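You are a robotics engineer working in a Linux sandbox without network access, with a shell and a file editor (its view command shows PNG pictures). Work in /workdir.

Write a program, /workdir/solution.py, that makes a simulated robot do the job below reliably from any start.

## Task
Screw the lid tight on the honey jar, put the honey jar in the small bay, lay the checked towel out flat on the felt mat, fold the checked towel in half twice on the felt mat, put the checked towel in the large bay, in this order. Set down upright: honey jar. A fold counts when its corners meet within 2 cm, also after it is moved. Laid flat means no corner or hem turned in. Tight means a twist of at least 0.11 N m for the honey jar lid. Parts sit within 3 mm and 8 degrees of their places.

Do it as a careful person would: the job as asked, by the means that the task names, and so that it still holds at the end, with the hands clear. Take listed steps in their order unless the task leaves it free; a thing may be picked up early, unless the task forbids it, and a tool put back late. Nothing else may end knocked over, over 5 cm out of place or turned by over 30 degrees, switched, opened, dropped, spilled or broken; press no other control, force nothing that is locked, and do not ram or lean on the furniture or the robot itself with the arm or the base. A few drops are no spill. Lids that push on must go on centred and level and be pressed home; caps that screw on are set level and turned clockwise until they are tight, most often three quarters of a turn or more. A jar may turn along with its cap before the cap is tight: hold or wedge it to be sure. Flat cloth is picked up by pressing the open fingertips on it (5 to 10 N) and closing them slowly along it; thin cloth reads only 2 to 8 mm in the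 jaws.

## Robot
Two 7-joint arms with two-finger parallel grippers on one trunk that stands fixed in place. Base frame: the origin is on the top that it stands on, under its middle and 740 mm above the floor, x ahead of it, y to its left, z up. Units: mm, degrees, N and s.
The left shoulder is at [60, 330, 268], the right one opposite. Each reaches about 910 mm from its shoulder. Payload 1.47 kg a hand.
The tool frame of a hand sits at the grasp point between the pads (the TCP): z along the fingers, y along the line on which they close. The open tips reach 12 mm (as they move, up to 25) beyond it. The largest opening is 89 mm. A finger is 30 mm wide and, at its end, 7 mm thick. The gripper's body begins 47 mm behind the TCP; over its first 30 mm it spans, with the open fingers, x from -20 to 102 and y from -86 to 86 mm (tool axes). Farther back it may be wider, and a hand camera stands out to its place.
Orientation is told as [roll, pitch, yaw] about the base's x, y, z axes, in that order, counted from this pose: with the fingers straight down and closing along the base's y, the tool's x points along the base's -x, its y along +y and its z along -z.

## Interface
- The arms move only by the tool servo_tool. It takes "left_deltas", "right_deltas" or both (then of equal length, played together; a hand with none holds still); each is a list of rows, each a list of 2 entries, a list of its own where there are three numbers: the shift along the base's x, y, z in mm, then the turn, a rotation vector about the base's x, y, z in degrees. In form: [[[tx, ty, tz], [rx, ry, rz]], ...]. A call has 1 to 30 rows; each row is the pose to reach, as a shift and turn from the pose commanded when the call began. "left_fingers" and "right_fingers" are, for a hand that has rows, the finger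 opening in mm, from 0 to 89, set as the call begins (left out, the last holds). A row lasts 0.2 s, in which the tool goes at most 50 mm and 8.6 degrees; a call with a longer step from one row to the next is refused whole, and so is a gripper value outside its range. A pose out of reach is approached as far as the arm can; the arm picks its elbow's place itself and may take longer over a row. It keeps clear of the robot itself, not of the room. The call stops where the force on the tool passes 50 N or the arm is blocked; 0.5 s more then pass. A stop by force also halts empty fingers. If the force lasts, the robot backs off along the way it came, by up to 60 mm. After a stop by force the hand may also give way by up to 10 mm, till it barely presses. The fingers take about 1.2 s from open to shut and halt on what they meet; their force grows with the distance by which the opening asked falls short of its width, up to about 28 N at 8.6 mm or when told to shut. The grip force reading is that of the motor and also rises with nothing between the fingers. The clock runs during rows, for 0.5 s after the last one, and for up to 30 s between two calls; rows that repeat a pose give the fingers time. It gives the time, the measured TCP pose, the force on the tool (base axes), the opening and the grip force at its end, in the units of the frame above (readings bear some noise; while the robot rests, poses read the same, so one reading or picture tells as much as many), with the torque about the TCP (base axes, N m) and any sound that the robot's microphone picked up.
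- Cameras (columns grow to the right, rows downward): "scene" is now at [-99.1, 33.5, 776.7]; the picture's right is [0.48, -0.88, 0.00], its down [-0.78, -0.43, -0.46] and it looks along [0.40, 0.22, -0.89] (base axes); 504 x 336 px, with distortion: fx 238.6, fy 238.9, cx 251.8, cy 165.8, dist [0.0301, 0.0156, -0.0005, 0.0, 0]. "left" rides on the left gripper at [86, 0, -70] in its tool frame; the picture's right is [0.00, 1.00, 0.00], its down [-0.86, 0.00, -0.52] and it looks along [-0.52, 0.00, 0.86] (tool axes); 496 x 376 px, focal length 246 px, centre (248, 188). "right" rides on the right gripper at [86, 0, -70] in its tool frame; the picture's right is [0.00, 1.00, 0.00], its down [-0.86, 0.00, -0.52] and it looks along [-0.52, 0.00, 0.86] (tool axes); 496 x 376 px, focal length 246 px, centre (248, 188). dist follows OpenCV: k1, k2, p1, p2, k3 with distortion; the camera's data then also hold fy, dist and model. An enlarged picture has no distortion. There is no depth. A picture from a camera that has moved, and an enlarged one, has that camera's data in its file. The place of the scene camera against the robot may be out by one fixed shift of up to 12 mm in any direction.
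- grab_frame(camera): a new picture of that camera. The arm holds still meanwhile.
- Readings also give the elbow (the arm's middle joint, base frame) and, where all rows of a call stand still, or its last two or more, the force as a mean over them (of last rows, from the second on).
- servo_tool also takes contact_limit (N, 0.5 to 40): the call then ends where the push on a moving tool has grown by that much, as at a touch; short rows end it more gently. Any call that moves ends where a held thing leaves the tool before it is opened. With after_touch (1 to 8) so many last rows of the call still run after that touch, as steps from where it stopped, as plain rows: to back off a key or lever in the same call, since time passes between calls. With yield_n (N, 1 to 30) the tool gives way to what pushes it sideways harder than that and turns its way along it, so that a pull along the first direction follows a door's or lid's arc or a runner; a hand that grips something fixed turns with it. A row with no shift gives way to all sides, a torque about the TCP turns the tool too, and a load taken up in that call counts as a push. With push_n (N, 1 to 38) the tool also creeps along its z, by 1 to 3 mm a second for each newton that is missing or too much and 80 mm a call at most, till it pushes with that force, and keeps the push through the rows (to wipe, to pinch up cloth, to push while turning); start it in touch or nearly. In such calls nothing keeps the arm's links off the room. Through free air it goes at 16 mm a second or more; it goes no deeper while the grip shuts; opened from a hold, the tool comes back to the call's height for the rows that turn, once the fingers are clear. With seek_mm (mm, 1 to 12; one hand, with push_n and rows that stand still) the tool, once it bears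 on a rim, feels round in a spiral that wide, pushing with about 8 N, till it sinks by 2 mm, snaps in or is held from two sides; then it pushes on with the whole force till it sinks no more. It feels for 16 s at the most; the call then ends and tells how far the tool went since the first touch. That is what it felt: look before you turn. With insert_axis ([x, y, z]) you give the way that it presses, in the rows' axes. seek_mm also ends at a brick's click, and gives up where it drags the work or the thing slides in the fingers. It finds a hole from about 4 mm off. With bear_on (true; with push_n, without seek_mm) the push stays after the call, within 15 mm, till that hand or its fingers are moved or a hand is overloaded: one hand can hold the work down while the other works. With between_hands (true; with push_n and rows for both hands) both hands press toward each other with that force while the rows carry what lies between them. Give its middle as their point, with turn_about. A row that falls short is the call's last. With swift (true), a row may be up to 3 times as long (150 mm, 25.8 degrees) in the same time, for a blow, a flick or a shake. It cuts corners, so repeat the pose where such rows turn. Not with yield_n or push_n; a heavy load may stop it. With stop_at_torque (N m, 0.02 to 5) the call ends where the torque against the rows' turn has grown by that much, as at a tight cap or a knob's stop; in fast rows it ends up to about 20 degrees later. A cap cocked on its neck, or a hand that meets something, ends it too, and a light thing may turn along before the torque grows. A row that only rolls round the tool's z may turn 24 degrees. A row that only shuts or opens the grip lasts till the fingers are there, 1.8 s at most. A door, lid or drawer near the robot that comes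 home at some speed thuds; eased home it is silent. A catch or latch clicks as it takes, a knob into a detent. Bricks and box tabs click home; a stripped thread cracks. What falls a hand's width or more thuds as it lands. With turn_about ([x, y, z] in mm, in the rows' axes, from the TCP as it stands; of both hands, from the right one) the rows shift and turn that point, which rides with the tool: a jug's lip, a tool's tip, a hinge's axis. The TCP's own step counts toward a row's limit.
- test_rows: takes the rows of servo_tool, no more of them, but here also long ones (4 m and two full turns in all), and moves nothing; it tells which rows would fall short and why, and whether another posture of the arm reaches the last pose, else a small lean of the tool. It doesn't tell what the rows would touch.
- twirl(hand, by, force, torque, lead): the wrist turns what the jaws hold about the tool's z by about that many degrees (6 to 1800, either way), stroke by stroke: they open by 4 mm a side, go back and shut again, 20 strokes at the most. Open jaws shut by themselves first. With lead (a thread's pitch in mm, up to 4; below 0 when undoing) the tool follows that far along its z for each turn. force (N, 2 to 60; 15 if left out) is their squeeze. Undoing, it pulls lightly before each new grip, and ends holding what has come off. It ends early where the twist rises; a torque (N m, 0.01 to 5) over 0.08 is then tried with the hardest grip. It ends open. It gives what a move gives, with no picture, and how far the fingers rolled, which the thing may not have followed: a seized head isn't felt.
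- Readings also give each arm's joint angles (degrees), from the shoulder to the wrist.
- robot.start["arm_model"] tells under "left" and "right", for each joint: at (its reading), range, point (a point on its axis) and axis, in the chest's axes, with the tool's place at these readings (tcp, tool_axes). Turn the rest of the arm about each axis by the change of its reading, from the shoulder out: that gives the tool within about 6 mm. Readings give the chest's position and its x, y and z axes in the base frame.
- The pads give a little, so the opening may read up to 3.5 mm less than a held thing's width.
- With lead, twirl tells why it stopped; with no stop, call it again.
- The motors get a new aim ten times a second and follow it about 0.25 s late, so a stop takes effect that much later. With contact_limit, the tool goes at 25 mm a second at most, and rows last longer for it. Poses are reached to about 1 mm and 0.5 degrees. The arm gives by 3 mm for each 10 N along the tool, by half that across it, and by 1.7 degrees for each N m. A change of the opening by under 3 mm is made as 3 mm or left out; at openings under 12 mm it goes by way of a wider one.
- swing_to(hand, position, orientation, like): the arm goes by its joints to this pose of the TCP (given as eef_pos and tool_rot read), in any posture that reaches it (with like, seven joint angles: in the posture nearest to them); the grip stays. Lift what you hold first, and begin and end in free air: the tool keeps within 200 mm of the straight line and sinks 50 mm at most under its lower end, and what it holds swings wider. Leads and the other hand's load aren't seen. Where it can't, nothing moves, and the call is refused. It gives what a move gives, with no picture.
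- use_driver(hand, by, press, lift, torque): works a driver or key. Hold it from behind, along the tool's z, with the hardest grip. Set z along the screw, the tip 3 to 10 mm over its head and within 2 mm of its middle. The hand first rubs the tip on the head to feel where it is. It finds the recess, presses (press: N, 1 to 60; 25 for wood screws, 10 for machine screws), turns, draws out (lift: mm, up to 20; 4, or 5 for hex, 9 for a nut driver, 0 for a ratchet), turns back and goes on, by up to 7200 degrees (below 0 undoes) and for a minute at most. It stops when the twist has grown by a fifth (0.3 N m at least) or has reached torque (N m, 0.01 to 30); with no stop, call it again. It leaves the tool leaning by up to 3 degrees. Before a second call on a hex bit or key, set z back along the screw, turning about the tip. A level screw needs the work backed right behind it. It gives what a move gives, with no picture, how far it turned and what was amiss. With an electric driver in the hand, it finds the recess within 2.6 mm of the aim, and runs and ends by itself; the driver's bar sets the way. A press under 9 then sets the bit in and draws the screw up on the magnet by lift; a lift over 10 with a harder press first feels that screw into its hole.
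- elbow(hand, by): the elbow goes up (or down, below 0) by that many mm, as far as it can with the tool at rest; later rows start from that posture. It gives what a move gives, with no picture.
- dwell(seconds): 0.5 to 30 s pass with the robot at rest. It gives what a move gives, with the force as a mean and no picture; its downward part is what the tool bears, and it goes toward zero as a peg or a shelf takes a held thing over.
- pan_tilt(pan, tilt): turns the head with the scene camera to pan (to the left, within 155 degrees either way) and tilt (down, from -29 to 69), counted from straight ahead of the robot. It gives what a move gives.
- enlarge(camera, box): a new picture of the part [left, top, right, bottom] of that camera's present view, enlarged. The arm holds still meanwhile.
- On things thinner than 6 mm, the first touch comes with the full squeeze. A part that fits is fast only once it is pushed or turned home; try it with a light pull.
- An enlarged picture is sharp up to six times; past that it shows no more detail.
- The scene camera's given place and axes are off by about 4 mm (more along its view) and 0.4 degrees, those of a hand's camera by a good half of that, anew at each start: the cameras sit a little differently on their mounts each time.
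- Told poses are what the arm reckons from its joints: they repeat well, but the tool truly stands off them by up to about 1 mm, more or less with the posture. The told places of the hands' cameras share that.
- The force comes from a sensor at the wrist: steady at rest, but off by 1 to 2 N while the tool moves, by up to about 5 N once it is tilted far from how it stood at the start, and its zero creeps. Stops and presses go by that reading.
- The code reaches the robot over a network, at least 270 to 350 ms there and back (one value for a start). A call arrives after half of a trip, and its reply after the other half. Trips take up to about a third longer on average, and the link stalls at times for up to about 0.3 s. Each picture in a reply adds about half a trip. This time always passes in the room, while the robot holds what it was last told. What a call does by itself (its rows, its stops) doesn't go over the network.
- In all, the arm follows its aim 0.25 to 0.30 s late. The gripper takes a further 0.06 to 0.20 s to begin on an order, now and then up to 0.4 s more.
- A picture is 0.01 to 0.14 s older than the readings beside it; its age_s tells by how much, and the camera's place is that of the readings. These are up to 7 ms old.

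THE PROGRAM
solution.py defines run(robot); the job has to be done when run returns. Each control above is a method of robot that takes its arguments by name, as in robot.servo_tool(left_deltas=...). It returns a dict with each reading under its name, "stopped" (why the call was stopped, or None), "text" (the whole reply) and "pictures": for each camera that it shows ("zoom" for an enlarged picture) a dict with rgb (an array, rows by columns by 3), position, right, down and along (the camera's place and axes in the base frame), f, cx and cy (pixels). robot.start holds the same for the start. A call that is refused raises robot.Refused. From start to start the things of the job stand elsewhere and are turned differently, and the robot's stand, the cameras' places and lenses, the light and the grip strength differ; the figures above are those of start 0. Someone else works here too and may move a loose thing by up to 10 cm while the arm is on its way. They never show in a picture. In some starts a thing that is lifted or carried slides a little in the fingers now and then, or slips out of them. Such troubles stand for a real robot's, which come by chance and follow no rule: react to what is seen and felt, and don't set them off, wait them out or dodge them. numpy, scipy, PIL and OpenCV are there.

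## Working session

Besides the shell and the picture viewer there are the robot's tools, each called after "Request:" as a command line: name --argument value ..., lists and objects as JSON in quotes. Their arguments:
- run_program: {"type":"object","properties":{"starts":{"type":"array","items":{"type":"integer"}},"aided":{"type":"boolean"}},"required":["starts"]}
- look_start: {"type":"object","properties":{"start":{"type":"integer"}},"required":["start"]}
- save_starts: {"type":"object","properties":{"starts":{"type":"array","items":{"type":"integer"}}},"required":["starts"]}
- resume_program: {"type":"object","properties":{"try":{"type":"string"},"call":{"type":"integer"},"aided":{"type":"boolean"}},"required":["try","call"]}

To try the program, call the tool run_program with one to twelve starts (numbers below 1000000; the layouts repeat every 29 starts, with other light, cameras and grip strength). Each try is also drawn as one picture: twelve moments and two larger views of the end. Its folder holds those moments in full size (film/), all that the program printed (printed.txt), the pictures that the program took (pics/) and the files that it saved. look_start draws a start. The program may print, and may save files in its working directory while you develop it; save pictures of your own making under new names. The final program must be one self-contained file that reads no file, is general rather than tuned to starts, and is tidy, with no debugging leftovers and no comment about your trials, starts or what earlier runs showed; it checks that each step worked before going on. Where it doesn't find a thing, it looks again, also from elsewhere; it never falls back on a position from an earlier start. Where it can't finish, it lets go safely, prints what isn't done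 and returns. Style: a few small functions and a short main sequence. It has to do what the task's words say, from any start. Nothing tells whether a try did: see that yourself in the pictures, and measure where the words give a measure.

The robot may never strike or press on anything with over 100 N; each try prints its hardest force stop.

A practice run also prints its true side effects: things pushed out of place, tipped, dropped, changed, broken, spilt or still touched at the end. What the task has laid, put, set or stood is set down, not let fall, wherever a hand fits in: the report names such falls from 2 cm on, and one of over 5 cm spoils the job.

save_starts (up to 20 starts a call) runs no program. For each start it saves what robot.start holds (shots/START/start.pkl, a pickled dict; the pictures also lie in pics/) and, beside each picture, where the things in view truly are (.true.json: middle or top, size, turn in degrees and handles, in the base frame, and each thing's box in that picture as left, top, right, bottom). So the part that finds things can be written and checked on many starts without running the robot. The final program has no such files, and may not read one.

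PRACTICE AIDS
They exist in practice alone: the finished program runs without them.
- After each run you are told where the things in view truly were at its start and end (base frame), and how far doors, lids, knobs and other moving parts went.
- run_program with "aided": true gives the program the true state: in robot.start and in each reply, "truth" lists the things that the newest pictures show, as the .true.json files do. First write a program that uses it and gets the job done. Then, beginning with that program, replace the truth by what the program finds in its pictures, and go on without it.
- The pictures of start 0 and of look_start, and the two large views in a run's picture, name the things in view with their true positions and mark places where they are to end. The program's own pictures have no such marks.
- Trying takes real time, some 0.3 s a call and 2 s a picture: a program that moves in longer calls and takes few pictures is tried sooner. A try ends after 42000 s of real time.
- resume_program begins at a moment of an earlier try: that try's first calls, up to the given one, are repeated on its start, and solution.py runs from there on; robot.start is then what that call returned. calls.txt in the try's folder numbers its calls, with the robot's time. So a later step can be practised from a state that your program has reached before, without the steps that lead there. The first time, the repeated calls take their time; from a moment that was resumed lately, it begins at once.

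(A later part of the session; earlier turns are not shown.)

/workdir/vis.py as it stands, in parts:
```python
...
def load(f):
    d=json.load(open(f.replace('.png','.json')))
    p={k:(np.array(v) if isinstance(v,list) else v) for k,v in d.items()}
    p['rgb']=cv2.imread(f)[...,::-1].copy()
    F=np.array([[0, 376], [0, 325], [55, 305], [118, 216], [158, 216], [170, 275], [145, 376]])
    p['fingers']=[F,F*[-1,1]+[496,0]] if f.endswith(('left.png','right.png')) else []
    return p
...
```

```bash
cd /workdir && cat src/b_vision.py; cat tmp/batch.py; cat tmp/batch.json; cat dev.py
```

```text
# ---------------------------------------------------------------- seeing

def colour_cast(rgb):
    """How much too warm the picture is, judged by its coolest parts: the table and the mat."""
    pixels = cv2.blur(np.float32(rgb), (5, 5))[::3, ::3]
    pixels = pixels[pixels[..., 1] > 60] + 8
    return np.percentile(np.log(pixels[:, 0] / pixels[:, 1]), 10) + 0.22 if len(pixels) else 0.0


def camera_shift(picture):
    """How far a hand's camera sits off its told place, in its own axes, judged by the open fingers."""
    corner, size, play, zoom, depth = np.array([100, 221]), np.array([63, 46]), 16, 4, 112
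    shape = np.zeros(size[::-1] * zoom, np.float32)
    cv2.fillPoly(shape, [np.int32((FINGER_END_IN_VIEW - corner) * zoom)], -1)
    light = np.log(np.minimum(np.float32(picture["rgb"]).max(-1), 100) + 10)
    (left, top), (right, bottom) = corner - play, corner + size + play
    due = FINGER_END_IN_VIEW[1:3].mean(0) - [picture["cx"], picture["cy"]]
    seen = []
    for side in (light, light[:, ::-1]):
        match = cv2.matchTemplate(cv2.resize(side[top:bottom, left:right], None, fx=zoom, fy=zoom), shape, cv2.TM_CCOEFF_NORMED)
        seen.append(due + np.array(cv2.minMaxLoc(match)[3]) / zoom - play)
    middle = np.array([seen[0][0] - seen[1][0], seen[0][1] + seen[1][1], 2 * picture["f"]]) / (seen[0][0] + seen[1][0])
    return (np.array([0, due[1], picture["f"]]) - due[0] * middle) * depth / picture["f"]


class View:
    """A picture redrawn as a map of one level: rows along x, columns along y."""

    def __init__(self, picture, centre, half, z, step=1.0):
        self.step, self.origin = step, np.asarray(centre[:2], float) - half
        self.z, self.camera = z, np.asarray(picture["position"])
        rows, columns = np.mgrid[:int(2 * half / step), :int(2 * half / step)]
        self.xy = self.origin + step * np.stack([rows, columns], -1)
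        ray = np.dstack([self.xy, np.full(rows.shape, z)]) - picture["position"]
        depth = np.maximum(ray @ picture["along"], 1)
        u = np.float32(ray @ picture["right"] / depth * picture["f"] + picture["cx"] - 0.5)
        v = np.float32(ray @ picture["down"] / depth * picture["f"] + picture["cy"] - 0.5)
        clear = np.full(picture["rgb"].shape[:2], 255, np.uint8)
        for finger in picture["fingers"]:
            cv2.fillPoly(clear, [finger], 0)
        self.seen = cv2.remap(clear, u, v, cv2.INTER_LINEAR) == 255
        self.rgb = cv2.remap(np.float32(picture["rgb"]), u, v, cv2.INTER_LINEAR, borderMode=cv2.BORDER_REPLICATE)
        logs = np.log(cv2.GaussianBlur(self.rgb, (0, 0), 1.0 / step) + 8)
        cast = colour_cast(picture["rgb"])
        self.red = logs[..., 0] - logs[..., 1] - cast
        self.blue = logs[..., 2] - logs[..., 1] + 0.6 * cast

    def outline(self, mask):
        """The points round the largest patch of the mask, or None."""
        contours, _ = cv2.findContours(np.uint8(mask), cv2.RETR_EXTERNAL, cv2.CHAIN_APPROX_NONE)
        if not contours:
            return None
        return self.origin + self.step * max(contours, key=cv2.contourArea)[:, 0, ::-1]

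    def opened(self, mask, size):
        """The mask without what is narrower than the size."""
        brush = np.ones((round(size / self.step) | 1,) * 2, np.uint8)
        return cv2.morphologyEx(np.uint8(mask), cv2.MORPH_OPEN, brush) > 0

    def within(self, polygon):
        mask = np.zeros(self.seen.shape, np.uint8)
        cv2.fillConvexPoly(mask, np.int32(np.round((polygon - self.origin) / self.step))[:, ::-1], 1)
        return mask > 0

    def sight(self, height):
        """Where the camera's lines of sight to the map pass that height."""
        return self.xy + (self.camera[:2] - self.xy) * (height - self.z) / (self.camera[2] - self.z)

    def behind(self, columns):
        """What is seen through upright columns, each given by its middle, radius, bottom and top."""
        mask = np.zeros(self.seen.shape, bool)
        for centre, size, bottom, top in columns:
            low, high = self.sight(bottom), self.sight(min(top, self.camera[2] - 1))
            share = ((centre - low) * (high - low)).sum(-1) / np.maximum(((high - low) ** 2).sum(-1), 1e-6)
            mask |= np.linalg.norm(low + np.clip(share, 0, 1)[..., None] * (high - low) - centre, axis=-1) < size
        return mask

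    def mean_round(self, layer, size):
        brush = cv2.getStructuringElement(cv2.MORPH_ELLIPSE, (round(size / self.step) | 1,) * 2)
        return cv2.filter2D(np.float32(layer), -1, brush / brush.sum())


class Box:
    """A rectangle on the table, its first axis pointing away from the robot, its second to the left."""

    def __init__(self, points):
        corners = cv2.boxPoints(cv2.minAreaRect(np.float32(points))).astype(float)
        ahead = max(np.roll(corners, 1, 0) - corners, key=lambda side: unit(side)[0])
        self.axes = np.array([unit(ahead), direction(heading(ahead) + 90)])
        self.centre = corners.mean(0)
        self.size = np.ptp(corners @ self.axes.T, axis=0)

    def at(self, ahead, left):
        return self.centre + np.array([ahead, left]) @ self.axes

    def corners(self):
        return [self.at(*self.size / 2 * [ahead, left]) for ahead in (1, -1) for left in (1, -1)]

    def local(self, points):
        return (np.asarray(points)[..., :2] - self.centre) @ self.axes.T

    def measures(self, size, slack):
        return np.abs(np.sort(self.size) - np.sort(size)).max() < slack


class Table:
    """Where the mat and the tray are, and how far ahead the table ends."""

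    def __init__(self, mat, tray):
        self.mat, self.tray = mat, tray
        self.edge = mat.at(MAT_SIZE[0] / 2 + 30, 0)[0]
        self.brink = self.edge + 25


def lid_match(picture, near, half, z):
    """How well a gold circle of the lid's size shows at this height, and the middle of its top."""
    view = View(picture, near, half + 35, z, 0.5 if half < 150 else 1.0)
    smooth = cv2.GaussianBlur(view.rgb, (0, 0), 0.6 / view.step)
    dx, dy = np.gradient(smooth, view.step, axis=(0, 1))
    edge = ((dx + 1j * dy) ** 2).sum(-1) / ((dx**2 + dy**2).sum(-1) + 60)
    span = np.arange(-30, 30.1, view.step)
    spoke = span[:, None] + 1j * span
    ring = np.exp(-0.5 * ((np.abs(spoke) - LID_WIDTH / 2) / 0.6) ** 2)
    ring = ring / ring.sum() * np.exp(2j * np.angle(spoke))
    roundness = cv2.filter2D(edge.real, -1, ring.real) + cv2.filter2D(edge.imag, -1, ring.imag)
    roundness *= view.mean_round((view.red > -0.1) & (view.red < 0.3), 40) > 0.75
    best = np.unravel_index(roundness.argmax(), roundness.shape)
    return roundness[best], np.append(view.xy[best], z)


def find_lid(picture, near, half, levels=(LID_HEIGHT, LID_ON_JAR)):
    """The middle of the lid's top, at the level where it shows best, or None."""
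    score, top = max((lid_match(picture, near, half, z) for z in levels), key=lambda match: match[0] - match[1][2] / 900)
    return top if score > 0.62 else None


def find_jar(picture, near, half, lid=None):
    """Roughly the middle of the standing jar, open or closed, or None. A lid elsewhere is left out."""
    filled, crowded = [], []
    for z in (6, 22, 38, 54):
        view = View(picture, near, half + 60, z, 1.0 if half < 150 else 2.0)
        warm = np.clip((view.red + 0.17) / 0.16, 0, 1) * (view.seen & ~view.behind(PEDESTALS + lid_column(lid)))
        filled.append(view.mean_round(warm * table_area(view), 48))
        crowded.append(view.mean_round(np.maximum(warm, ~view.seen), 110))
    score = np.min(filled, 0) * (np.mean(crowded, 0) < 0.55)
    best = np.unravel_index(score.argmax(), score.shape)
    summit = (score > score[best] - 0.08) & (np.linalg.norm(view.xy - view.xy[best], axis=-1) < 25)
    return view.xy[summit].mean(0) if score[best] > 0.6 else None


def lid_column(top):
    return [] if top is None else [(top[:2], LID_WIDTH / 2 + 7, top[2] - LID_HEIGHT - 4, top[2] + 4)]


def table_area(view, known=()):
    """Where the table and the mat lie, with all that is on them. Points known to be on the table count in."""
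    bare = view.opened(view.seen & (view.red < -0.08) & (view.rgb[..., 1] > 50), 12)
    _, labels, stats, _ = cv2.connectedComponentsWithStats(np.uint8(bare))
    wide = bare & (stats[labels, cv2.CC_STAT_AREA] * view.step**2 > 4000)
    points = np.float32(np.vstack([view.xy[wide], *known]))
    return view.within(cv2.convexHull(points)[:, 0]) if len(points) else wide


def find_mat(picture):
    view = View(picture, picture["position"], 750, MAT_TOP, 1.5)
    outline = view.outline(view.opened(view.seen & (view.red < -0.08) & (view.blue < -0.07), 10))
    mat = None if outline is None else Box(outline)
    return mat if mat and mat.measures(MAT_SIZE, 25) else None


def find_brink(picture, near):
    """How far ahead the table ends."""
    view = View(picture, near, 60, 0, 0.5)
    bare = view.opened(view.seen & (view.red < -0.08) & (view.rgb[..., 1] > 50), 5)
    return np.median([view.xy[column, 0, 0].max() + 1 for column in bare.T if column.any()] or near[0])


def find_tray(picture):
    """The tray's rim, with its first axis pointing to the end that has the small bay."""
    view = View(picture, picture["position"], 500, TRAY_HEIGHT)
    outline = view.outline(view.opened(view.seen & table_area(view) & (view.red > 0) & (view.blue < -0.2), 9))
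    tray = None if outline is None else Box(outline)
    if not tray or not tray.measures(TRAY_SIZE, 14):
        return None
    if tray.size[1] > tray.size[0]:
        tray.axes = np.array([tray.axes[1], -tray.axes[0]])
    along, across = np.moveaxis(tray.local(view.xy), -1, 0)
    ridges = np.abs(np.dstack(np.gradient(cv2.GaussianBlur(view.rgb[..., 1], (0, 0), 2))) @ tray.axes[0])
    ends = [ridges[(np.abs(along - end * TRAY_DIVIDER) < 20) & (np.abs(across) < 80)].mean() for end in (1, -1)]
    tray.axes *= np.sign(ends[0] - ends[1])
    return tray


def find_towel(picture, table, near, half, z=MAT_TOP):
    """The towel's outline on the table, or None."""
    view = View(picture, near, half, z, 1.0 if half < 250 else 1.5)
    cloth = view.seen & table_area(view, table.mat.corners()) & (view.red > -0.06) & ~view.behind(PEDESTALS)
    for height in (0, TRAY_HEIGHT / 2, TRAY_HEIGHT):
        cloth &= (np.abs(table.tray.local(view.sight(height))) > np.array(TRAY_SIZE) / 2 + 10).any(-1)
    _, labels = cv2.connectedComponents(np.uint8(view.opened(cloth, 3)))
    striped = np.bincount(labels[cloth & (view.red > 0.3)], minlength=labels.max() + 1) * view.step**2 > 150
    return view.outline(striped[labels] & (labels > 0))


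def find_in_bay(picture, tray):
    """The outline of the cloth in the large bay, or None."""
    view = View(picture, tray.at(LARGE_BAY, 0), 220, TRAY_FLOOR + 4 * LAYER)
    along, across = np.moveaxis(tray.local(view.xy), -1, 0)
    inside = (np.abs(along - LARGE_BAY) < 152) & (np.abs(across) < TRAY_SIZE[1] / 2 - 4)
    outline = view.outline(view.opened(view.seen & inside & (view.blue > -0.22) & (view.red > -0.06), 5))
    return outline if outline is not None and area(outline) > 4000 else None


def sides_from(outline, toward, start, end):
    """The outline's furthest point that way, and its stretches between these distances from it."""
    ring = np.roll(outline, -np.argmax(outline @ toward), axis=0)
    sides = []
    for way in (ring, ring[::-1]):
        gone = np.maximum.accumulate(np.linalg.norm(way - ring[0], axis=1))
        sides.append(way[(gone >= min(start, gone[-1] / 2)) & (gone <= end)])
    return ring[0], sides


def tip_of(outline, toward):
    """The outline's furthest point that way, and the directions of the two sides that leave it."""
    tip, sides = sides_from(outline, toward, 20, 60)
    return tip, [unit(side[-1] - tip) for side in sides]


def corner_of(outline, toward):
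    """Where the two sides at the outline's furthest point that way meet, and how much cloth is missing there."""
    tip, sides = sides_from(outline, toward, 50, 110)
    normals = np.array([across(unit(side[-1] - side[0])) for side in sides])
    if abs(np.linalg.det(normals)) < 0.7:
        return tip, 100.0
    corner = np.linalg.solve(normals, [normal @ side.mean(0) for normal, side in zip(normals, sides)])
    return corner, np.linalg.norm(outline - corner, axis=1).min()


def corner_near(outline, due, *normals):
    """Where the two sides meet that face these ways and are due to meet at this place, or None."""
    local, lines = (outline - due) @ np.transpose(normals), []
    for off, along in (local.T, local.T[::-1]):
        side = (np.abs(off) < 22) & (along < -30) & (along > -130)
        if side.sum() < 30:
            return None
        lines.append(np.polyfit(along[side], off[side], 1))
    (first, a), (second, b) = lines
    return due + (np.linalg.solve([[1, -first], [-second, 1]], [a, b]) - RIM) @ np.array(normals)


def upper_flap(picture, outline):
    """Of the two flaps of a towel laid down by its diagonal: the hand on the upper one's side, and its tip."""
    flaps = {hand: tip_of(outline, np.array([1, 0.5 * SIDE[hand]])) for hand in HANDS}
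    left, right = flaps["left"][0], flaps["right"][0]
    shorter, longer = sorted((left, right), key=lambda tip: tip[0])
    between = outline[(outline[:, 1] < left[1]) & (outline[:, 1] > right[1]) & (outline[:, 0] > shorter[0] - 120)]
    notch = between[between[:, 0].argmin()] if len(between) else shorter
    if left[1] - right[1] < 80 or longer[0] - shorter[0] > 70 or shorter[0] - notch[0] < 15:
        return ("left" if longer[1] > 0 else "right"), longer
    slope = np.dstack(np.gradient(View(picture, notch - [48, 0], 32, MAT_TOP).red))
    strength = np.linalg.norm(slope, axis=-1) + 1e-9
    # Where the flaps overlap, the stripes run along the hems of the upper one.
    agreement = lambda hand: sum((strength**2 * np.exp(-(slope @ side / strength / 0.2) ** 2)).sum() for side in flaps[hand][1])
    hand = max(HANDS, key=agreement)
    return hand, flaps[hand][0]


def area(outline):
    return cv2.contourArea(np.float32(outline))
import sys,os,traceback,time;sys.path.insert(0,'/workdir');sys.path.insert(0,'/workdir/tmp')
import dev, numpy as np, json
def run(robot):
    cfg=json.load(open('/workdir/tmp/batch.json'))
    M=dev.load();spy=dev.Spy(robot,limit=cfg['minutes']*60)
    M.print=lambda *a:(print(*a) if str(a[0]).startswith(('TROUBLE','The job','Not done')) else None,spy.log('>>>',*a))
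    M.VARIANT.update(cfg['variants'].get(os.getcwd().split('start')[-1],{}));M.print('VARIANT',M.VARIANT)
    R=[];init=M.Rig.__init__
    def init2(s,r):init(s,r);R.append(s)
    M.Rig.__init__=init2
    old=M.check_packet
    def closeup(outline,place):
        if outline is not None and cfg.get('closeup'):
            rig=R[0];b=M.Box(outline)
            c=b.centre+([55,-90] if 'mat' in place else [-70,50])
            p=M.look(rig,'left',c+[25,0],190,180)
            def px(q):
                r=np.array([*q,10])-p['position'];d=r@p['along'];return np.array([r@p['right']/d*p['f']+p['cx'],r@p['down']/d*p['f']+p['cy']])
            u=px(b.centre+([80,-110] if 'mat' in place else [-110,75]));u=np.clip(u,[62,47],[434,329])
            rig.call('enlarge',camera='left',box=[int(v) for v in(*(u-[62,47]),*(u+[62,47]))])
        return old(outline,place)
    M.check_packet=closeup
    try:M.run(spy)
    except dev.Late:M.print('TROUBLE late')
{"minutes": 42, "variants": {"58": {}, "59": {"bias": -11}, "60": {"hook": 30}, "62": {"bias": -11, "hook": 30}, "63": {}, "65": {"bias": -11, "drop": 24}, "67": {"hook": 30}, "78": {"bias": -11, "hook": 30}, "80": {"drop": 24}, "81": {"bias": -11}, "82": {"hook": 30, "last": -40}, "83": {"bias": -3, "hook": 30, "last": -40}}, "closeup": 1}"""development harness: builds the program from src/ and logs every call"""
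import sys, glob, time, json, numpy as np, cv2, os
np.set_printoptions(precision=1,suppress=True,linewidth=200)
def build(files=None):
    files=files or sorted(glob.glob('/workdir/src/*.py'))
    return '\n\n'.join(open(f).read().strip('\n')+'\n' for f in files)
def load():
    import types
    src=build();open('built.py','w').write(src)
    m=types.ModuleType('built');exec(compile(src,os.path.abspath('built.py'),'exec'),m.__dict__);return m
class Late(Exception):pass
class Spy:
    def __init__(s,robot,limit=1e9):
        s.limit=limit
        s.r=robot;s.start=robot.start;s.Refused=robot.Refused;s.f=open('log.txt','w');s.n=0;s.t0=time.time();s.truth={};s.last={}
        s.note(robot.start);s.s=dict(robot.start)
    def note(s,o):
        for t in o.get('truth',[]): s.truth[t['name']]=t
    def log(s,*a): print(*a,file=s.f,flush=True)
    def __getattr__(s,name):
        def f(**k):
            s.n+=1
            if time.time()-s.t0>s.limit:raise Late()
            fr=sys._getframe(1);who=[]
            while fr and len(who)<2:
                if fr.f_code.co_name not in('call','move','go','grip','swing','picture','f','<lambda>'):who.append(fr.f_code.co_name)
                fr=fr.f_back
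            try:o=getattr(s.r,name)(**k)
            except s.Refused as e:
                s.log(s.n,name,who,'REFUSED',e,{a:b for a,b in k.items() if 'deltas' not in a});raise
            s.note(o);s.s.update(o)
            hs=[h for h in('left','right') if h+'_deltas' in k or k.get('hand')==h]
            opt=' '.join(f'{a}={b}' for a,b in k.items() if a not in('left_deltas','right_deltas','position','orientation','like','hand'))
            s.log(f"#{s.n} t={s.s.get('time',0):.1f} r={time.time()-s.t0:.0f} {name} {'<'.join(who)} {opt}")
            if name!='test_rows':
              for h in hs:
                g=lambda n:np.array(o[h+'_'+n])
                s.log(f"      {h[0]} {g('eef_pos')} {g('tool_rot').round().astype(int)} F{g('force')} T{o[h+'_ft_torque']} w={o[h+'_gripper_width']}/{o[h+'_grasp_force']} el{g('elbow').round().astype(int)} j7={int(g('joint angles')[6])}")
            for l in o['text'].split('\n'):
                if not l.startswith(('time','left_','right_','chest','head pan','taken','left joints','right joints','stops so')) and 'f, cx' not in l and 'changed by as much' not in l: s.log('      !',l)
            for n,t in s.truth.items():
                if n=='checked towel': d=f"{np.array(t['own_corners']).astype(int).tolist()} open={t['lies_open']} top={t['top_z']:.0f}"
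                else: d=f"{np.array(t.get('centre',t.get('top'))).astype(int).tolist()} yaw={t['yaw']:.0f} tilt={t.get('tilt')}"
                if s.last.get(n)!=d and n!='candle': s.log('      *',n,d)
                s.last[n]=d
            for c,p in o.get('pictures',{}).items():
                os.makedirs('my',exist_ok=True)
                cv2.imwrite(f'my/{s.n:03d}_{c}.png',p['rgb'][...,::-1])
                json.dump({**{a:(b.tolist() if hasattr(b,'tolist') else b) for a,b in p.items() if a!='rgb'},'truth':s.truth,'who':who,'state':{a:b for a,b in s.s.items() if a.startswith(('left_','right_'))}},open(f'my/{s.n:03d}_{c}.json','w'))
            return o
        return f
```

```bash
cd /workdir && ls runs/071_start61/my | tr '\n' ' ' | head -c 1500; echo; grep -n "" runs/071_start61/log.txt | sed -n '/#7[4-9] /,$p' | cut -c1-210 | head -120; cat tmp/show.py
```

```text
003_left.json 003_left.png 005_left.json 005_left.png 008_right.json 008_right.png 010_right.json 010_right.png 012_right.json 012_right.png 014_right.json 014_right.png 016_right.json 016_right.png 022_right.json 022_right.png 030_right.json 030_right.png 059_left.json 059_left.png 061_left.json 061_left.png 070_left.json 070_left.png 072_left.json 072_left.png 081_left.json 081_left.png 083_left.json 083_left.png 085_left.json 085_left.png 087_left.json 087_left.png 089_left.json 089_left.png 091_left.json 091_left.png 
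187:#74 t=160.9 r=194 servo_tool lower<grasp contact_limit=6
188:      l [ 350.1 -156.7   48.9] [  0   0 121] F[0.  0.3 0. ] T[-0.05, 0.0, 0.0] w=72.0/0.0 el[164 162 491] j7=0
189:#75 t=163.3 r=196 servo_tool grasp<stow_jar left_fingers=0
190:      l [ 350.3 -156.6   49.1] [  0   0 121] F[ 0.2  0.1 -0.2] T[0.0, -0.02, -0.01] w=50.9/27.6 el[164 162 491] j7=0
191:      * honey jar [350, -157, 31] yaw=172 tilt=0
192:      * honey jar lid [350, -157, 58] yaw=10 tilt=0
193:#76 t=165.0 r=199 servo_tool stow_jar<keep_trying 
194:      l [ 350.7 -156.3  144.1] [  0   0 121] F[ 0.7 -0.1  0.1] T[0.01, 0.1, -0.01] w=38.1/1.1 el[146 193 518] j7=0
195:      ! stopped in row 4 (left hand): the held thing left the tool; the commanded pose is now the measured one
196:      * honey jar [301, -192, 26] yaw=132 tilt=90
197:      * honey jar lid [281, -210, 26] yaw=-48 tilt=90
198:>>> stow_jar: stopped in row 4 (left hand): the held thing left the tool; the commanded pose is now the measured one
199:#77 t=167.1 r=201 servo_tool open_up<let_go left_fingers=70
200:      l [ 350.7 -156.4  144. ] [  0   0 121] F[0.6 0.1 0.2] T[-0.01, 0.08, -0.01] w=70.1/0.0 el[146 193 518] j7=0
201:      * honey jar [303, -194, 25] yaw=132 tilt=90
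202:      * honey jar lid [283, -212, 25] yaw=-48 tilt=90
203:#78 t=168.3 r=202 servo_tool open_up<let_go right_fingers=70
204:      r [ 339.8 -580.2  249.8] [  0   0 138] F[ 0.  -0.1  0.2] T[0.03, 0.0, 0.0] w=70.1/0.1 el[  24 -302  562] j7=0
205:#79 t=171.9 r=205 swing_to travel<look 
206:      l [445.2 583.7 399.9] [  0   0 180] F[ 0.6  0.  -0.2] T[0.0, 0.08, 0.0] w=70.1/0.1 el[ 96 355 562] j7=-33
207:#80 t=174.2 r=207 servo_tool travel<look left_fingers=89
208:      l [443.6 584.4 399.8] [   0    0 -180] F[0.7 0.1 0.1] T[-0.01, 0.11, 0.0] w=88.8/0.0 el[ 95 355 563] j7=-32
209:#81 t=174.2 r=208 grab_frame look<search camera=left
210:#82 t=177.6 r=211 swing_to travel<look 
211:      l [ 349.8 -158.7  140.3] [  0   0 121] F[ 0.5  0.4 -0.4] T[-0.06, 0.08, -0.01] w=88.8/0.1 el[145 188 516] j7=0
212:#83 t=177.6 r=211 grab_frame look<locate camera=left
213:#84 t=180.6 r=214 swing_to travel<look 
214:      l [ 420.  -230.6  329.7] [  10    4 -170] F[0.5 0.2 0.2] T[-0.03, 0.08, -0.02] w=88.8/0.2 el[163 158 488] j7=65
215:#85 t=180.6 r=215 grab_frame look<search camera=left
216:#86 t=183.4 r=217 servo_tool travel<look left_fingers=89
217:      l [ 399.5 -359.8  330.1] [ 19  26 154] F[0.7 0.2 0.4] T[0.0, 0.1, -0.05] w=88.8/0.1 el[162 131 464] j7=34
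218:#87 t=183.4 r=218 grab_frame look<search camera=left
219:#88 t=186.3 r=220 swing_to travel<look 
220:      l [330.  -79.4 330.4] [   0    0 -140] F[0.7 0.  0.1] T[0.01, 0.1, 0.0] w=88.8/0.0 el[ 94 278 559] j7=96
221:#89 t=186.3 r=221 grab_frame look<search camera=left
222:#90 t=189.1 r=223 servo_tool travel<look left_fingers=89
223:      l [430.3  -0.6 328.9] [  0   0 180] F[0.8 0.  0.1] T[0.0, 0.1, 0.0] w=88.8/0.0 el[111 282 557] j7=41
224:#91 t=189.1 r=224 grab_frame look<search camera=left
225:>>> stow_jar: the jar was not found
226:#92 t=191.2 r=226 servo_tool open_up<let_go left_fingers=70
227:      l [430.   -0.7 328.9] [  0   0 180] F[0.7 0.2 0.3] T[-0.02, 0.09, 0.0] w=70.1/0.0 el[111 282 557] j7=41
228:#93 t=192.3 r=227 servo_tool open_up<let_go right_fingers=70
229:      r [ 339.8 -580.1  249.8] [  0   0 138] F[ 0.  -0.1  0.1] T[0.03, -0.02, 0.0] w=70.1/0.1 el[  24 -302  562] j7=0
230:>>> Not done: putting the jar in the small bay; folding the towel and putting it in the large bay
import sys,glob,json,cv2,numpy as np
# show.py out run scale cols starts -- who:cam[:nth] ...
out,run,scale,cols=sys.argv[1],sys.argv[2],float(sys.argv[3]),int(sys.argv[4]);k=sys.argv.index('--');starts=sys.argv[5:k];specs=sys.argv[k+1:]
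tiles=[]
for s in starts:
    F=[(f,json.load(open(f)).get('who',[''])) for f in sorted(glob.glob(f'/workdir/runs/{run}_start{s}/my/*.json'))]
    for sp in specs:
        who,cam,*n=sp.split(':');n=int(n[0]) if n else -1
        m=[f for f,w in F if who in '<'.join(w) and cam in f.split('/')[-1]]
        try:f=m[n]
        except IndexError:tiles.append(np.zeros((int(376*scale),int(496*scale),3),np.uint8));continue
        im=cv2.resize(cv2.imread(f.replace('.json','.png')),(int(496*scale),int(376*scale)),interpolation=cv2.INTER_AREA)
        cv2.putText(im,s+' '+f.split('/')[-1][:-5],(3,14),0,.45,(0,255,255),1);tiles.append(im)
while len(tiles)%cols:tiles.append(np.zeros_like(tiles[0]))
cv2.imwrite(out,np.vstack([np.hstack(tiles[i:i+cols]) for i in range(0,len(tiles),cols)]))
```

```bash
cd /workdir && python3 -c "
import cv2,numpy as np
t=[cv2.imread(f'runs/071_start61/my/{n:03d}_left.png') for n in (72,83,85,87,89,91)]
cv2.imwrite('tmp/m.png',np.vstack([np.hstack(t[:3]),np.hstack(t[3:])]))
"; python3 - <<'E'
import json
d=json.load(open('/workdir/runs/071_start61/my/083_left.json'))
print(d['truth']['honey jar'],d['truth']['honey jar lid'])
d=json.load(open('/workdir/runs/071_start61/my/072_left.json'))
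print(d['truth']['honey jar'],d['truth']['honey jar lid'])
print(d['truth'].keys())
E
grep -l "tilt=9\|tilt=8" runs/*/log.txt; grep -h "left the tool" runs/07*/log.txt | wc -l; cat runs/071_start61/calls.txt | sed -n 70,82p | cut -c1-150
```

```text
{'name': 'honey jar', 'centre': [303.0, -194.0, 25.0], 'size': [52.0, 51.0, 62.0], 'yaw': 132.0, 'tilt': 90, 'foot_top_z': [-11.0, 62.0]} {'name': 'honey jar lid', 'centre': [283.0, -212.0, 25.0], 'size': [49.0, 49.0, 12.0], 'yaw': -48.0, 'tilt': 90, 'foot_top_z': [-6.0, 57.0]}
{'name': 'honey jar', 'centre': [350.0, -157.0, 31.0], 'size': [52.0, 51.0, 62.0], 'yaw': 173.0, 'tilt': 0, 'foot_top_z': [0.0, 62.0]} {'name': 'honey jar lid', 'centre': [350.0, -157.0, 58.0], 'size': [49.0, 49.0, 12.0], 'yaw': 11.0, 'tilt': 0, 'foot_top_z': [52.0, 64.0]}
dict_keys(['honey jar', 'honey jar lid', 'small bay', 'checked towel', 'felt mat', 'large bay', 'gift tray', 'candle'])
runs/015_start1/log.txt
runs/019_start23/log.txt
runs/058_start0/log.txt
runs/058_start1/log.txt
runs/058_start9/log.txt
runs/059_start24/log.txt
runs/064_start32/log.txt
runs/064_start33/log.txt
runs/068_start29/log.txt
runs/069_start49/log.txt
runs/071_start58/log.txt
runs/071_start61/log.txt
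runs/071_start80/log.txt
runs/075_start58/log.txt
runs/075_start62/log.txt
runs/075_start67/log.txt
11
70 150.8 s grab_frame
71 154.6 s swing_to
72 155.0 s grab_frame
73 157.9 s servo_tool
74 160.9 s servo_tool
75 163.3 s servo_tool
76 165.0 s servo_tool
77 167.1 s servo_tool
78 168.3 s servo_tool
79 171.9 s swing_to
80 174.2 s servo_tool
81 174.6 s grab_frame
82 177.6 s swing_to
```

View /workdir/tmp/m.png

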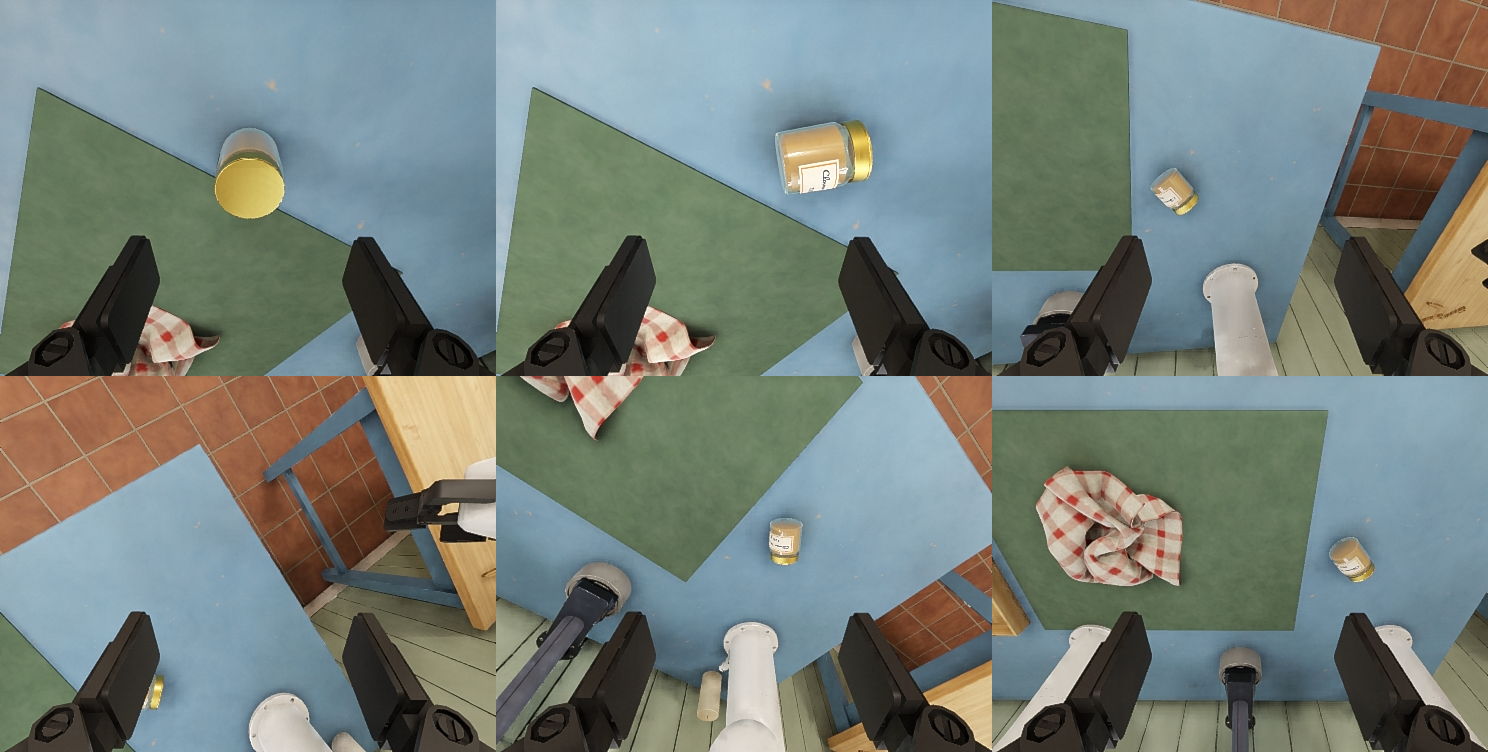

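```bash
cd /workdir && for f in $(grep -lE "\* honey jar \[.*tilt=(8[0-9]|9[0-9])" runs/*/log.txt); do echo == $f; grep -B6 -m1 -E "\* honey jar \[.*tilt=(8[0-9]|9[0-9])" $f | cut -c1-170; grep -E "\* honey jar" $f | tail -2; done; echo; for f in runs/0[5-7]*/log.txt; do grep -B2 -A2 "left the tool" $f | grep -B4 "honey jar" | grep -q "left the tool" && (echo == $f; grep -B2 -A2 "! stopped.*left the tool" $f | grep -B4 "honey jar" | cut -c1-150); done
```

```text
== runs/015_start1/log.txt
      * honey jar [352, -208, 31] yaw=-7 tilt=0
      * honey jar lid [352, -208, 58] yaw=-93 tilt=0
#60 t=115.3 r=415 servo_tool stow_jar<run 
      l [ 353.6 -209.7  165.2] [  0   0 118] F[-0.3  0.3 -0.1] T[-0.03, -0.03, 0.01] w=37.4/1.4 el[158 160 492] j7=0
      ! heard: thud
      ! stopped in row 4 (left hand): the held thing left the tool; the commanded pose is now the measured one
      * honey jar [412, -205, 25] yaw=-90 tilt=90
      * honey jar [412, -205, 25] yaw=-90 tilt=90
      * honey jar lid [439, -205, 25] yaw=-90 tilt=90
== runs/019_start23/log.txt
      l [ 350.5 -135.4   49.2] [  0   0 122] F[ 0.4 -0.1  0.5] T[-0.03, 0.08, 0.0] w=51.1/27.1 el[158 171 500] j7=0
      * honey jar [348, -132, 31] yaw=-2 tilt=0
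      * honey jar lid [348, -132, 58] yaw=-43 tilt=0
#76 t=149.9 r=501 servo_tool stow_jar<keep_trying 
      l [ 350.3 -135.4  164.9] [  0   0 122] F[ 0.4 -0.1 -0.1] T[0.01, 0.05, 0.0] w=28.3/1.0 el[135 210 530] j7=0
      ! stopped in row 4 (left hand): the held thing left the tool; the commanded pose is now the measured one
      * honey jar [289, -138, 26] yaw=-85 tilt=90
      * honey jar [310, -137, 25] yaw=-79 tilt=90
      * honey jar lid [284, -142, 25] yaw=-79 tilt=90
== runs/059_start24/log.txt
      l [ 350.3 -166.7   47.9] [  0   0 120] F[-0.2 -0.1 -0.1] T[0.01, -0.03, 0.0] w=71.6/0.2 el[165 156 485] j7=0
#89 t=166.8 r=529 servo_tool grasp<stow_jar left_fingers=0
      l [ 350.3 -166.7   48.2] [  0   0 120] F[ 0.1 -0.2  0. ] T[-0.03, 0.01, 0.01] w=51.6/27.3 el[165 156 485] j7=0
#90 t=168.7 r=537 servo_tool stow_jar<keep_trying 
      l [ 350.1 -167.3  143.6] [  0   0 120] F[ 0.  -0.5 -0.1] T[0.06, 0.0, -0.01] w=28.8/1.5 el[149 185 512] j7=0
      ! stopped in row 4 (left hand): the held thing left the tool; the commanded pose is now the measured one
      * honey jar [426, -169, 26] yaw=122 tilt=90
      * honey jar [458, -219, 25] yaw=122 tilt=90
      * honey jar lid [481, -205, 25] yaw=122 tilt=90
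== runs/068_start29/log.txt
      l [549.6 234.6 153.7] [ 0  0 42] F[ 0.  -0.8 -0.2] T[-0.03, 0.01, 0.0] w=2.5/3.8 el[158 289 546] j7=-131
      r [ 550.7 -234.8  154.3] [   0    0 -172] F[-0.4  0.7  0. ] T[0.05, -0.06, 0.02] w=3.1/3.5 el[ 160 -296  546] j7=0
      * checked towel [[628, 148, 44], [538, -233, 113], [565, -86, -114], [553, 251, 118]] open=0.26 top=147
#46 t=119.1 r=1534 servo_tool carry<carry_edge 
      l [233.2 232.8  66.3] [ 8  3 42] F[-0.1 -0.8  0.2] T[0.03, -0.04, -0.01] w=2.5/4.3 el[-18 414 543] j7=-101
      r [ 233.3 -232.3   66.8] [   3   -8 -172] F[-0.2  0.4  0. ] T[0.02, -0.02, 0.0] w=3.1/3.7 el[ -28 -401  544] j7=25
      * honey jar [268, -288, 26] yaw=80 tilt=90
      * honey jar [263, -313, 26] yaw=80 tilt=90
      * honey jar lid [219, -138, 6] yaw=-160 tilt=0
== runs/069_start49/log.txt
      l [602.7 235.3 154.8] [ 0  0 35] F[-0.3  0.3 -0.2] T[-0.11, -0.04, 0.02] w=2.7/11.0 el[198 260 522] j7=-143
      r [ 603.2 -235.3  155.3] [   0    0 -169] F[0.1 0.7 0.4] T[-0.01, 0.03, 0.01] w=2.7/3.3 el[ 202 -290  526] j7=-3
      * checked towel [[607, 247, 114], [576, 1, -10], [593, -222, 124], [596, 104, -114]] open=0.19 top=145
#94 t=206.6 r=2311 servo_tool carry<carry_edge 
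      l [281.6 234.   64. ] [ 0  0 35] F[ 0.   0.3 -0.3] T[-0.05, 0.0, 0.01] w=2.7/10.7 el[ -4 410 548] j7=-108
      r [ 281.7 -234.7   63.9] [   0    0 -169] F[-0.2  0.1 -0.1] T[0.01, 0.0, 0.02] w=2.7/3.8 el[ -19 -375  552] j7=14
      * honey jar [326, -267, 26] yaw=-100 tilt=90
      * honey jar [323, -288, 26] yaw=-100 tilt=90
      * honey jar lid [267, -284, 6] yaw=-31 tilt=0
== runs/071_start61/log.txt
      l [ 350.3 -156.6   49.1] [  0   0 121] F[ 0.2  0.1 -0.2] T[0.0, -0.02, -0.01] w=50.9/27.6 el[164 162 491] j7=0
      * honey jar [350, -157, 31] yaw=172 tilt=0
      * honey jar lid [350, -157, 58] yaw=10 tilt=0
#76 t=165.0 r=199 servo_tool stow_jar<keep_trying 
      l [ 350.7 -156.3  144.1] [  0   0 121] F[ 0.7 -0.1  0.1] T[0.01, 0.1, -0.01] w=38.1/1.1 el[146 193 518] j7=0
      ! stopped in row 4 (left hand): the held thing left the tool; the commanded pose is now the measured one
      * honey jar [301, -192, 26] yaw=132 tilt=90
      * honey jar [303, -194, 25] yaw=132 tilt=90
      * honey jar lid [283, -212, 25] yaw=-48 tilt=90

== runs/058_start14/log.txt
#19 t=40.3 r=116 servo_tool make_room<put_lid_on 
      r [ 387.2 -230.4   73.7] [   0    0 -156] F[-0.4  0.8  0.4] T[-0.01, -0.02, 0.0] w=42.8/26.5 el[  74 -327  565] j7=-7
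      ! stopped in row 2 (right hand): the held thing left the tool; the commanded pose is now the measured one
      * honey jar [381, -233, 31] yaw=84 tilt=0
== runs/059_start24/log.txt
#90 t=168.7 r=537 servo_tool stow_jar<keep_trying 
      l [ 350.1 -167.3  143.6] [  0   0 120] F[ 0.  -0.5 -0.1] T[0.06, 0.0, -0.01] w=28.8/1.5 el[149 185 512] j7=0
      ! stopped in row 4 (left hand): the held thing left the tool; the commanded pose is now the measured one
      * honey jar [426, -169, 26] yaw=122 tilt=90
      * honey jar lid [449, -154, 26] yaw=-58 tilt=90
== runs/071_start60/log.txt
#60 t=105.7 r=117 servo_tool close_jar<keep_trying 
      r [ 338.8 -256.   105. ] [ 0  0 49] F[0.2 0.1 0.2] T[-0.02, 0.04, 0.0] w=18.7/1.0 el[ -39 -222  527] j7=119
      ! stopped in row 5 (right hand): the held thing left the tool; the commanded pose is now the measured one
      * honey jar [315, -341, 31] yaw=-122 tilt=0
      * honey jar lid [315, -341, 58] yaw=-158 tilt=0
--
#101 t=187.3 r=211 servo_tool stow_jar<keep_trying 
      l [ 350.4 -213.7  144.2] [  0   0 118] F[-0.3 -0.1  0.2] T[0.01, -0.05, 0.0] w=18.4/1.5 el[159 153 486] j7=1
      ! stopped in row 4 (left hand): the held thing left the tool; the commanded pose is now the measured one
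      * honey jar [351, -214, 31] yaw=-35 tilt=0
      * honey jar lid [351, -214, 58] yaw=-84 tilt=0
== runs/071_start61/log.txt
#65 t=140.8 r=175 servo_tool stow_jar<keep_trying 
      l [ 351.  -158.9  144.1] [  0   0 121] F[ 0.8  0.5 -0.4] T[-0.06, 0.11, -0.01] w=32.3/1.5 el[146 191 517] j7=0
      ! stopped in row 4 (left hand): the held thing left the tool; the commanded pose is now the measured one
      * honey jar [350, -157, 31] yaw=173 tilt=0
      * honey jar lid [350, -157, 58] yaw=11 tilt=0
--
#76 t=165.0 r=199 servo_tool stow_jar<keep_trying 
      l [ 350.7 -156.3  144.1] [  0   0 121] F[ 0.7 -0.1  0.1] T[0.01, 0.1, -0.01] w=38.1/1.1 el[146 193 518] j7=0
      ! stopped in row 4 (left hand): the held thing left the tool; the commanded pose is now the measured one
      * honey jar [301, -192, 26] yaw=132 tilt=90
      * honey jar lid [281, -210, 26] yaw=-48 tilt=90
== runs/075_start78/log.txt
#18 t=38.2 r=46 servo_tool make_room<put_lid_on 
      r [ 362.3 -256.1   73.6] [   0    0 -166] F[-0.2  0.1 -0.3] T[0.06, -0.12, 0.02] w=42.4/27.0 el[  44 -333  565] j7=0
      ! stopped in row 2 (right hand): the held thing left the tool; the commanded pose is now the measured one
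      * honey jar [365, -255, 31] yaw=-86 tilt=0
```

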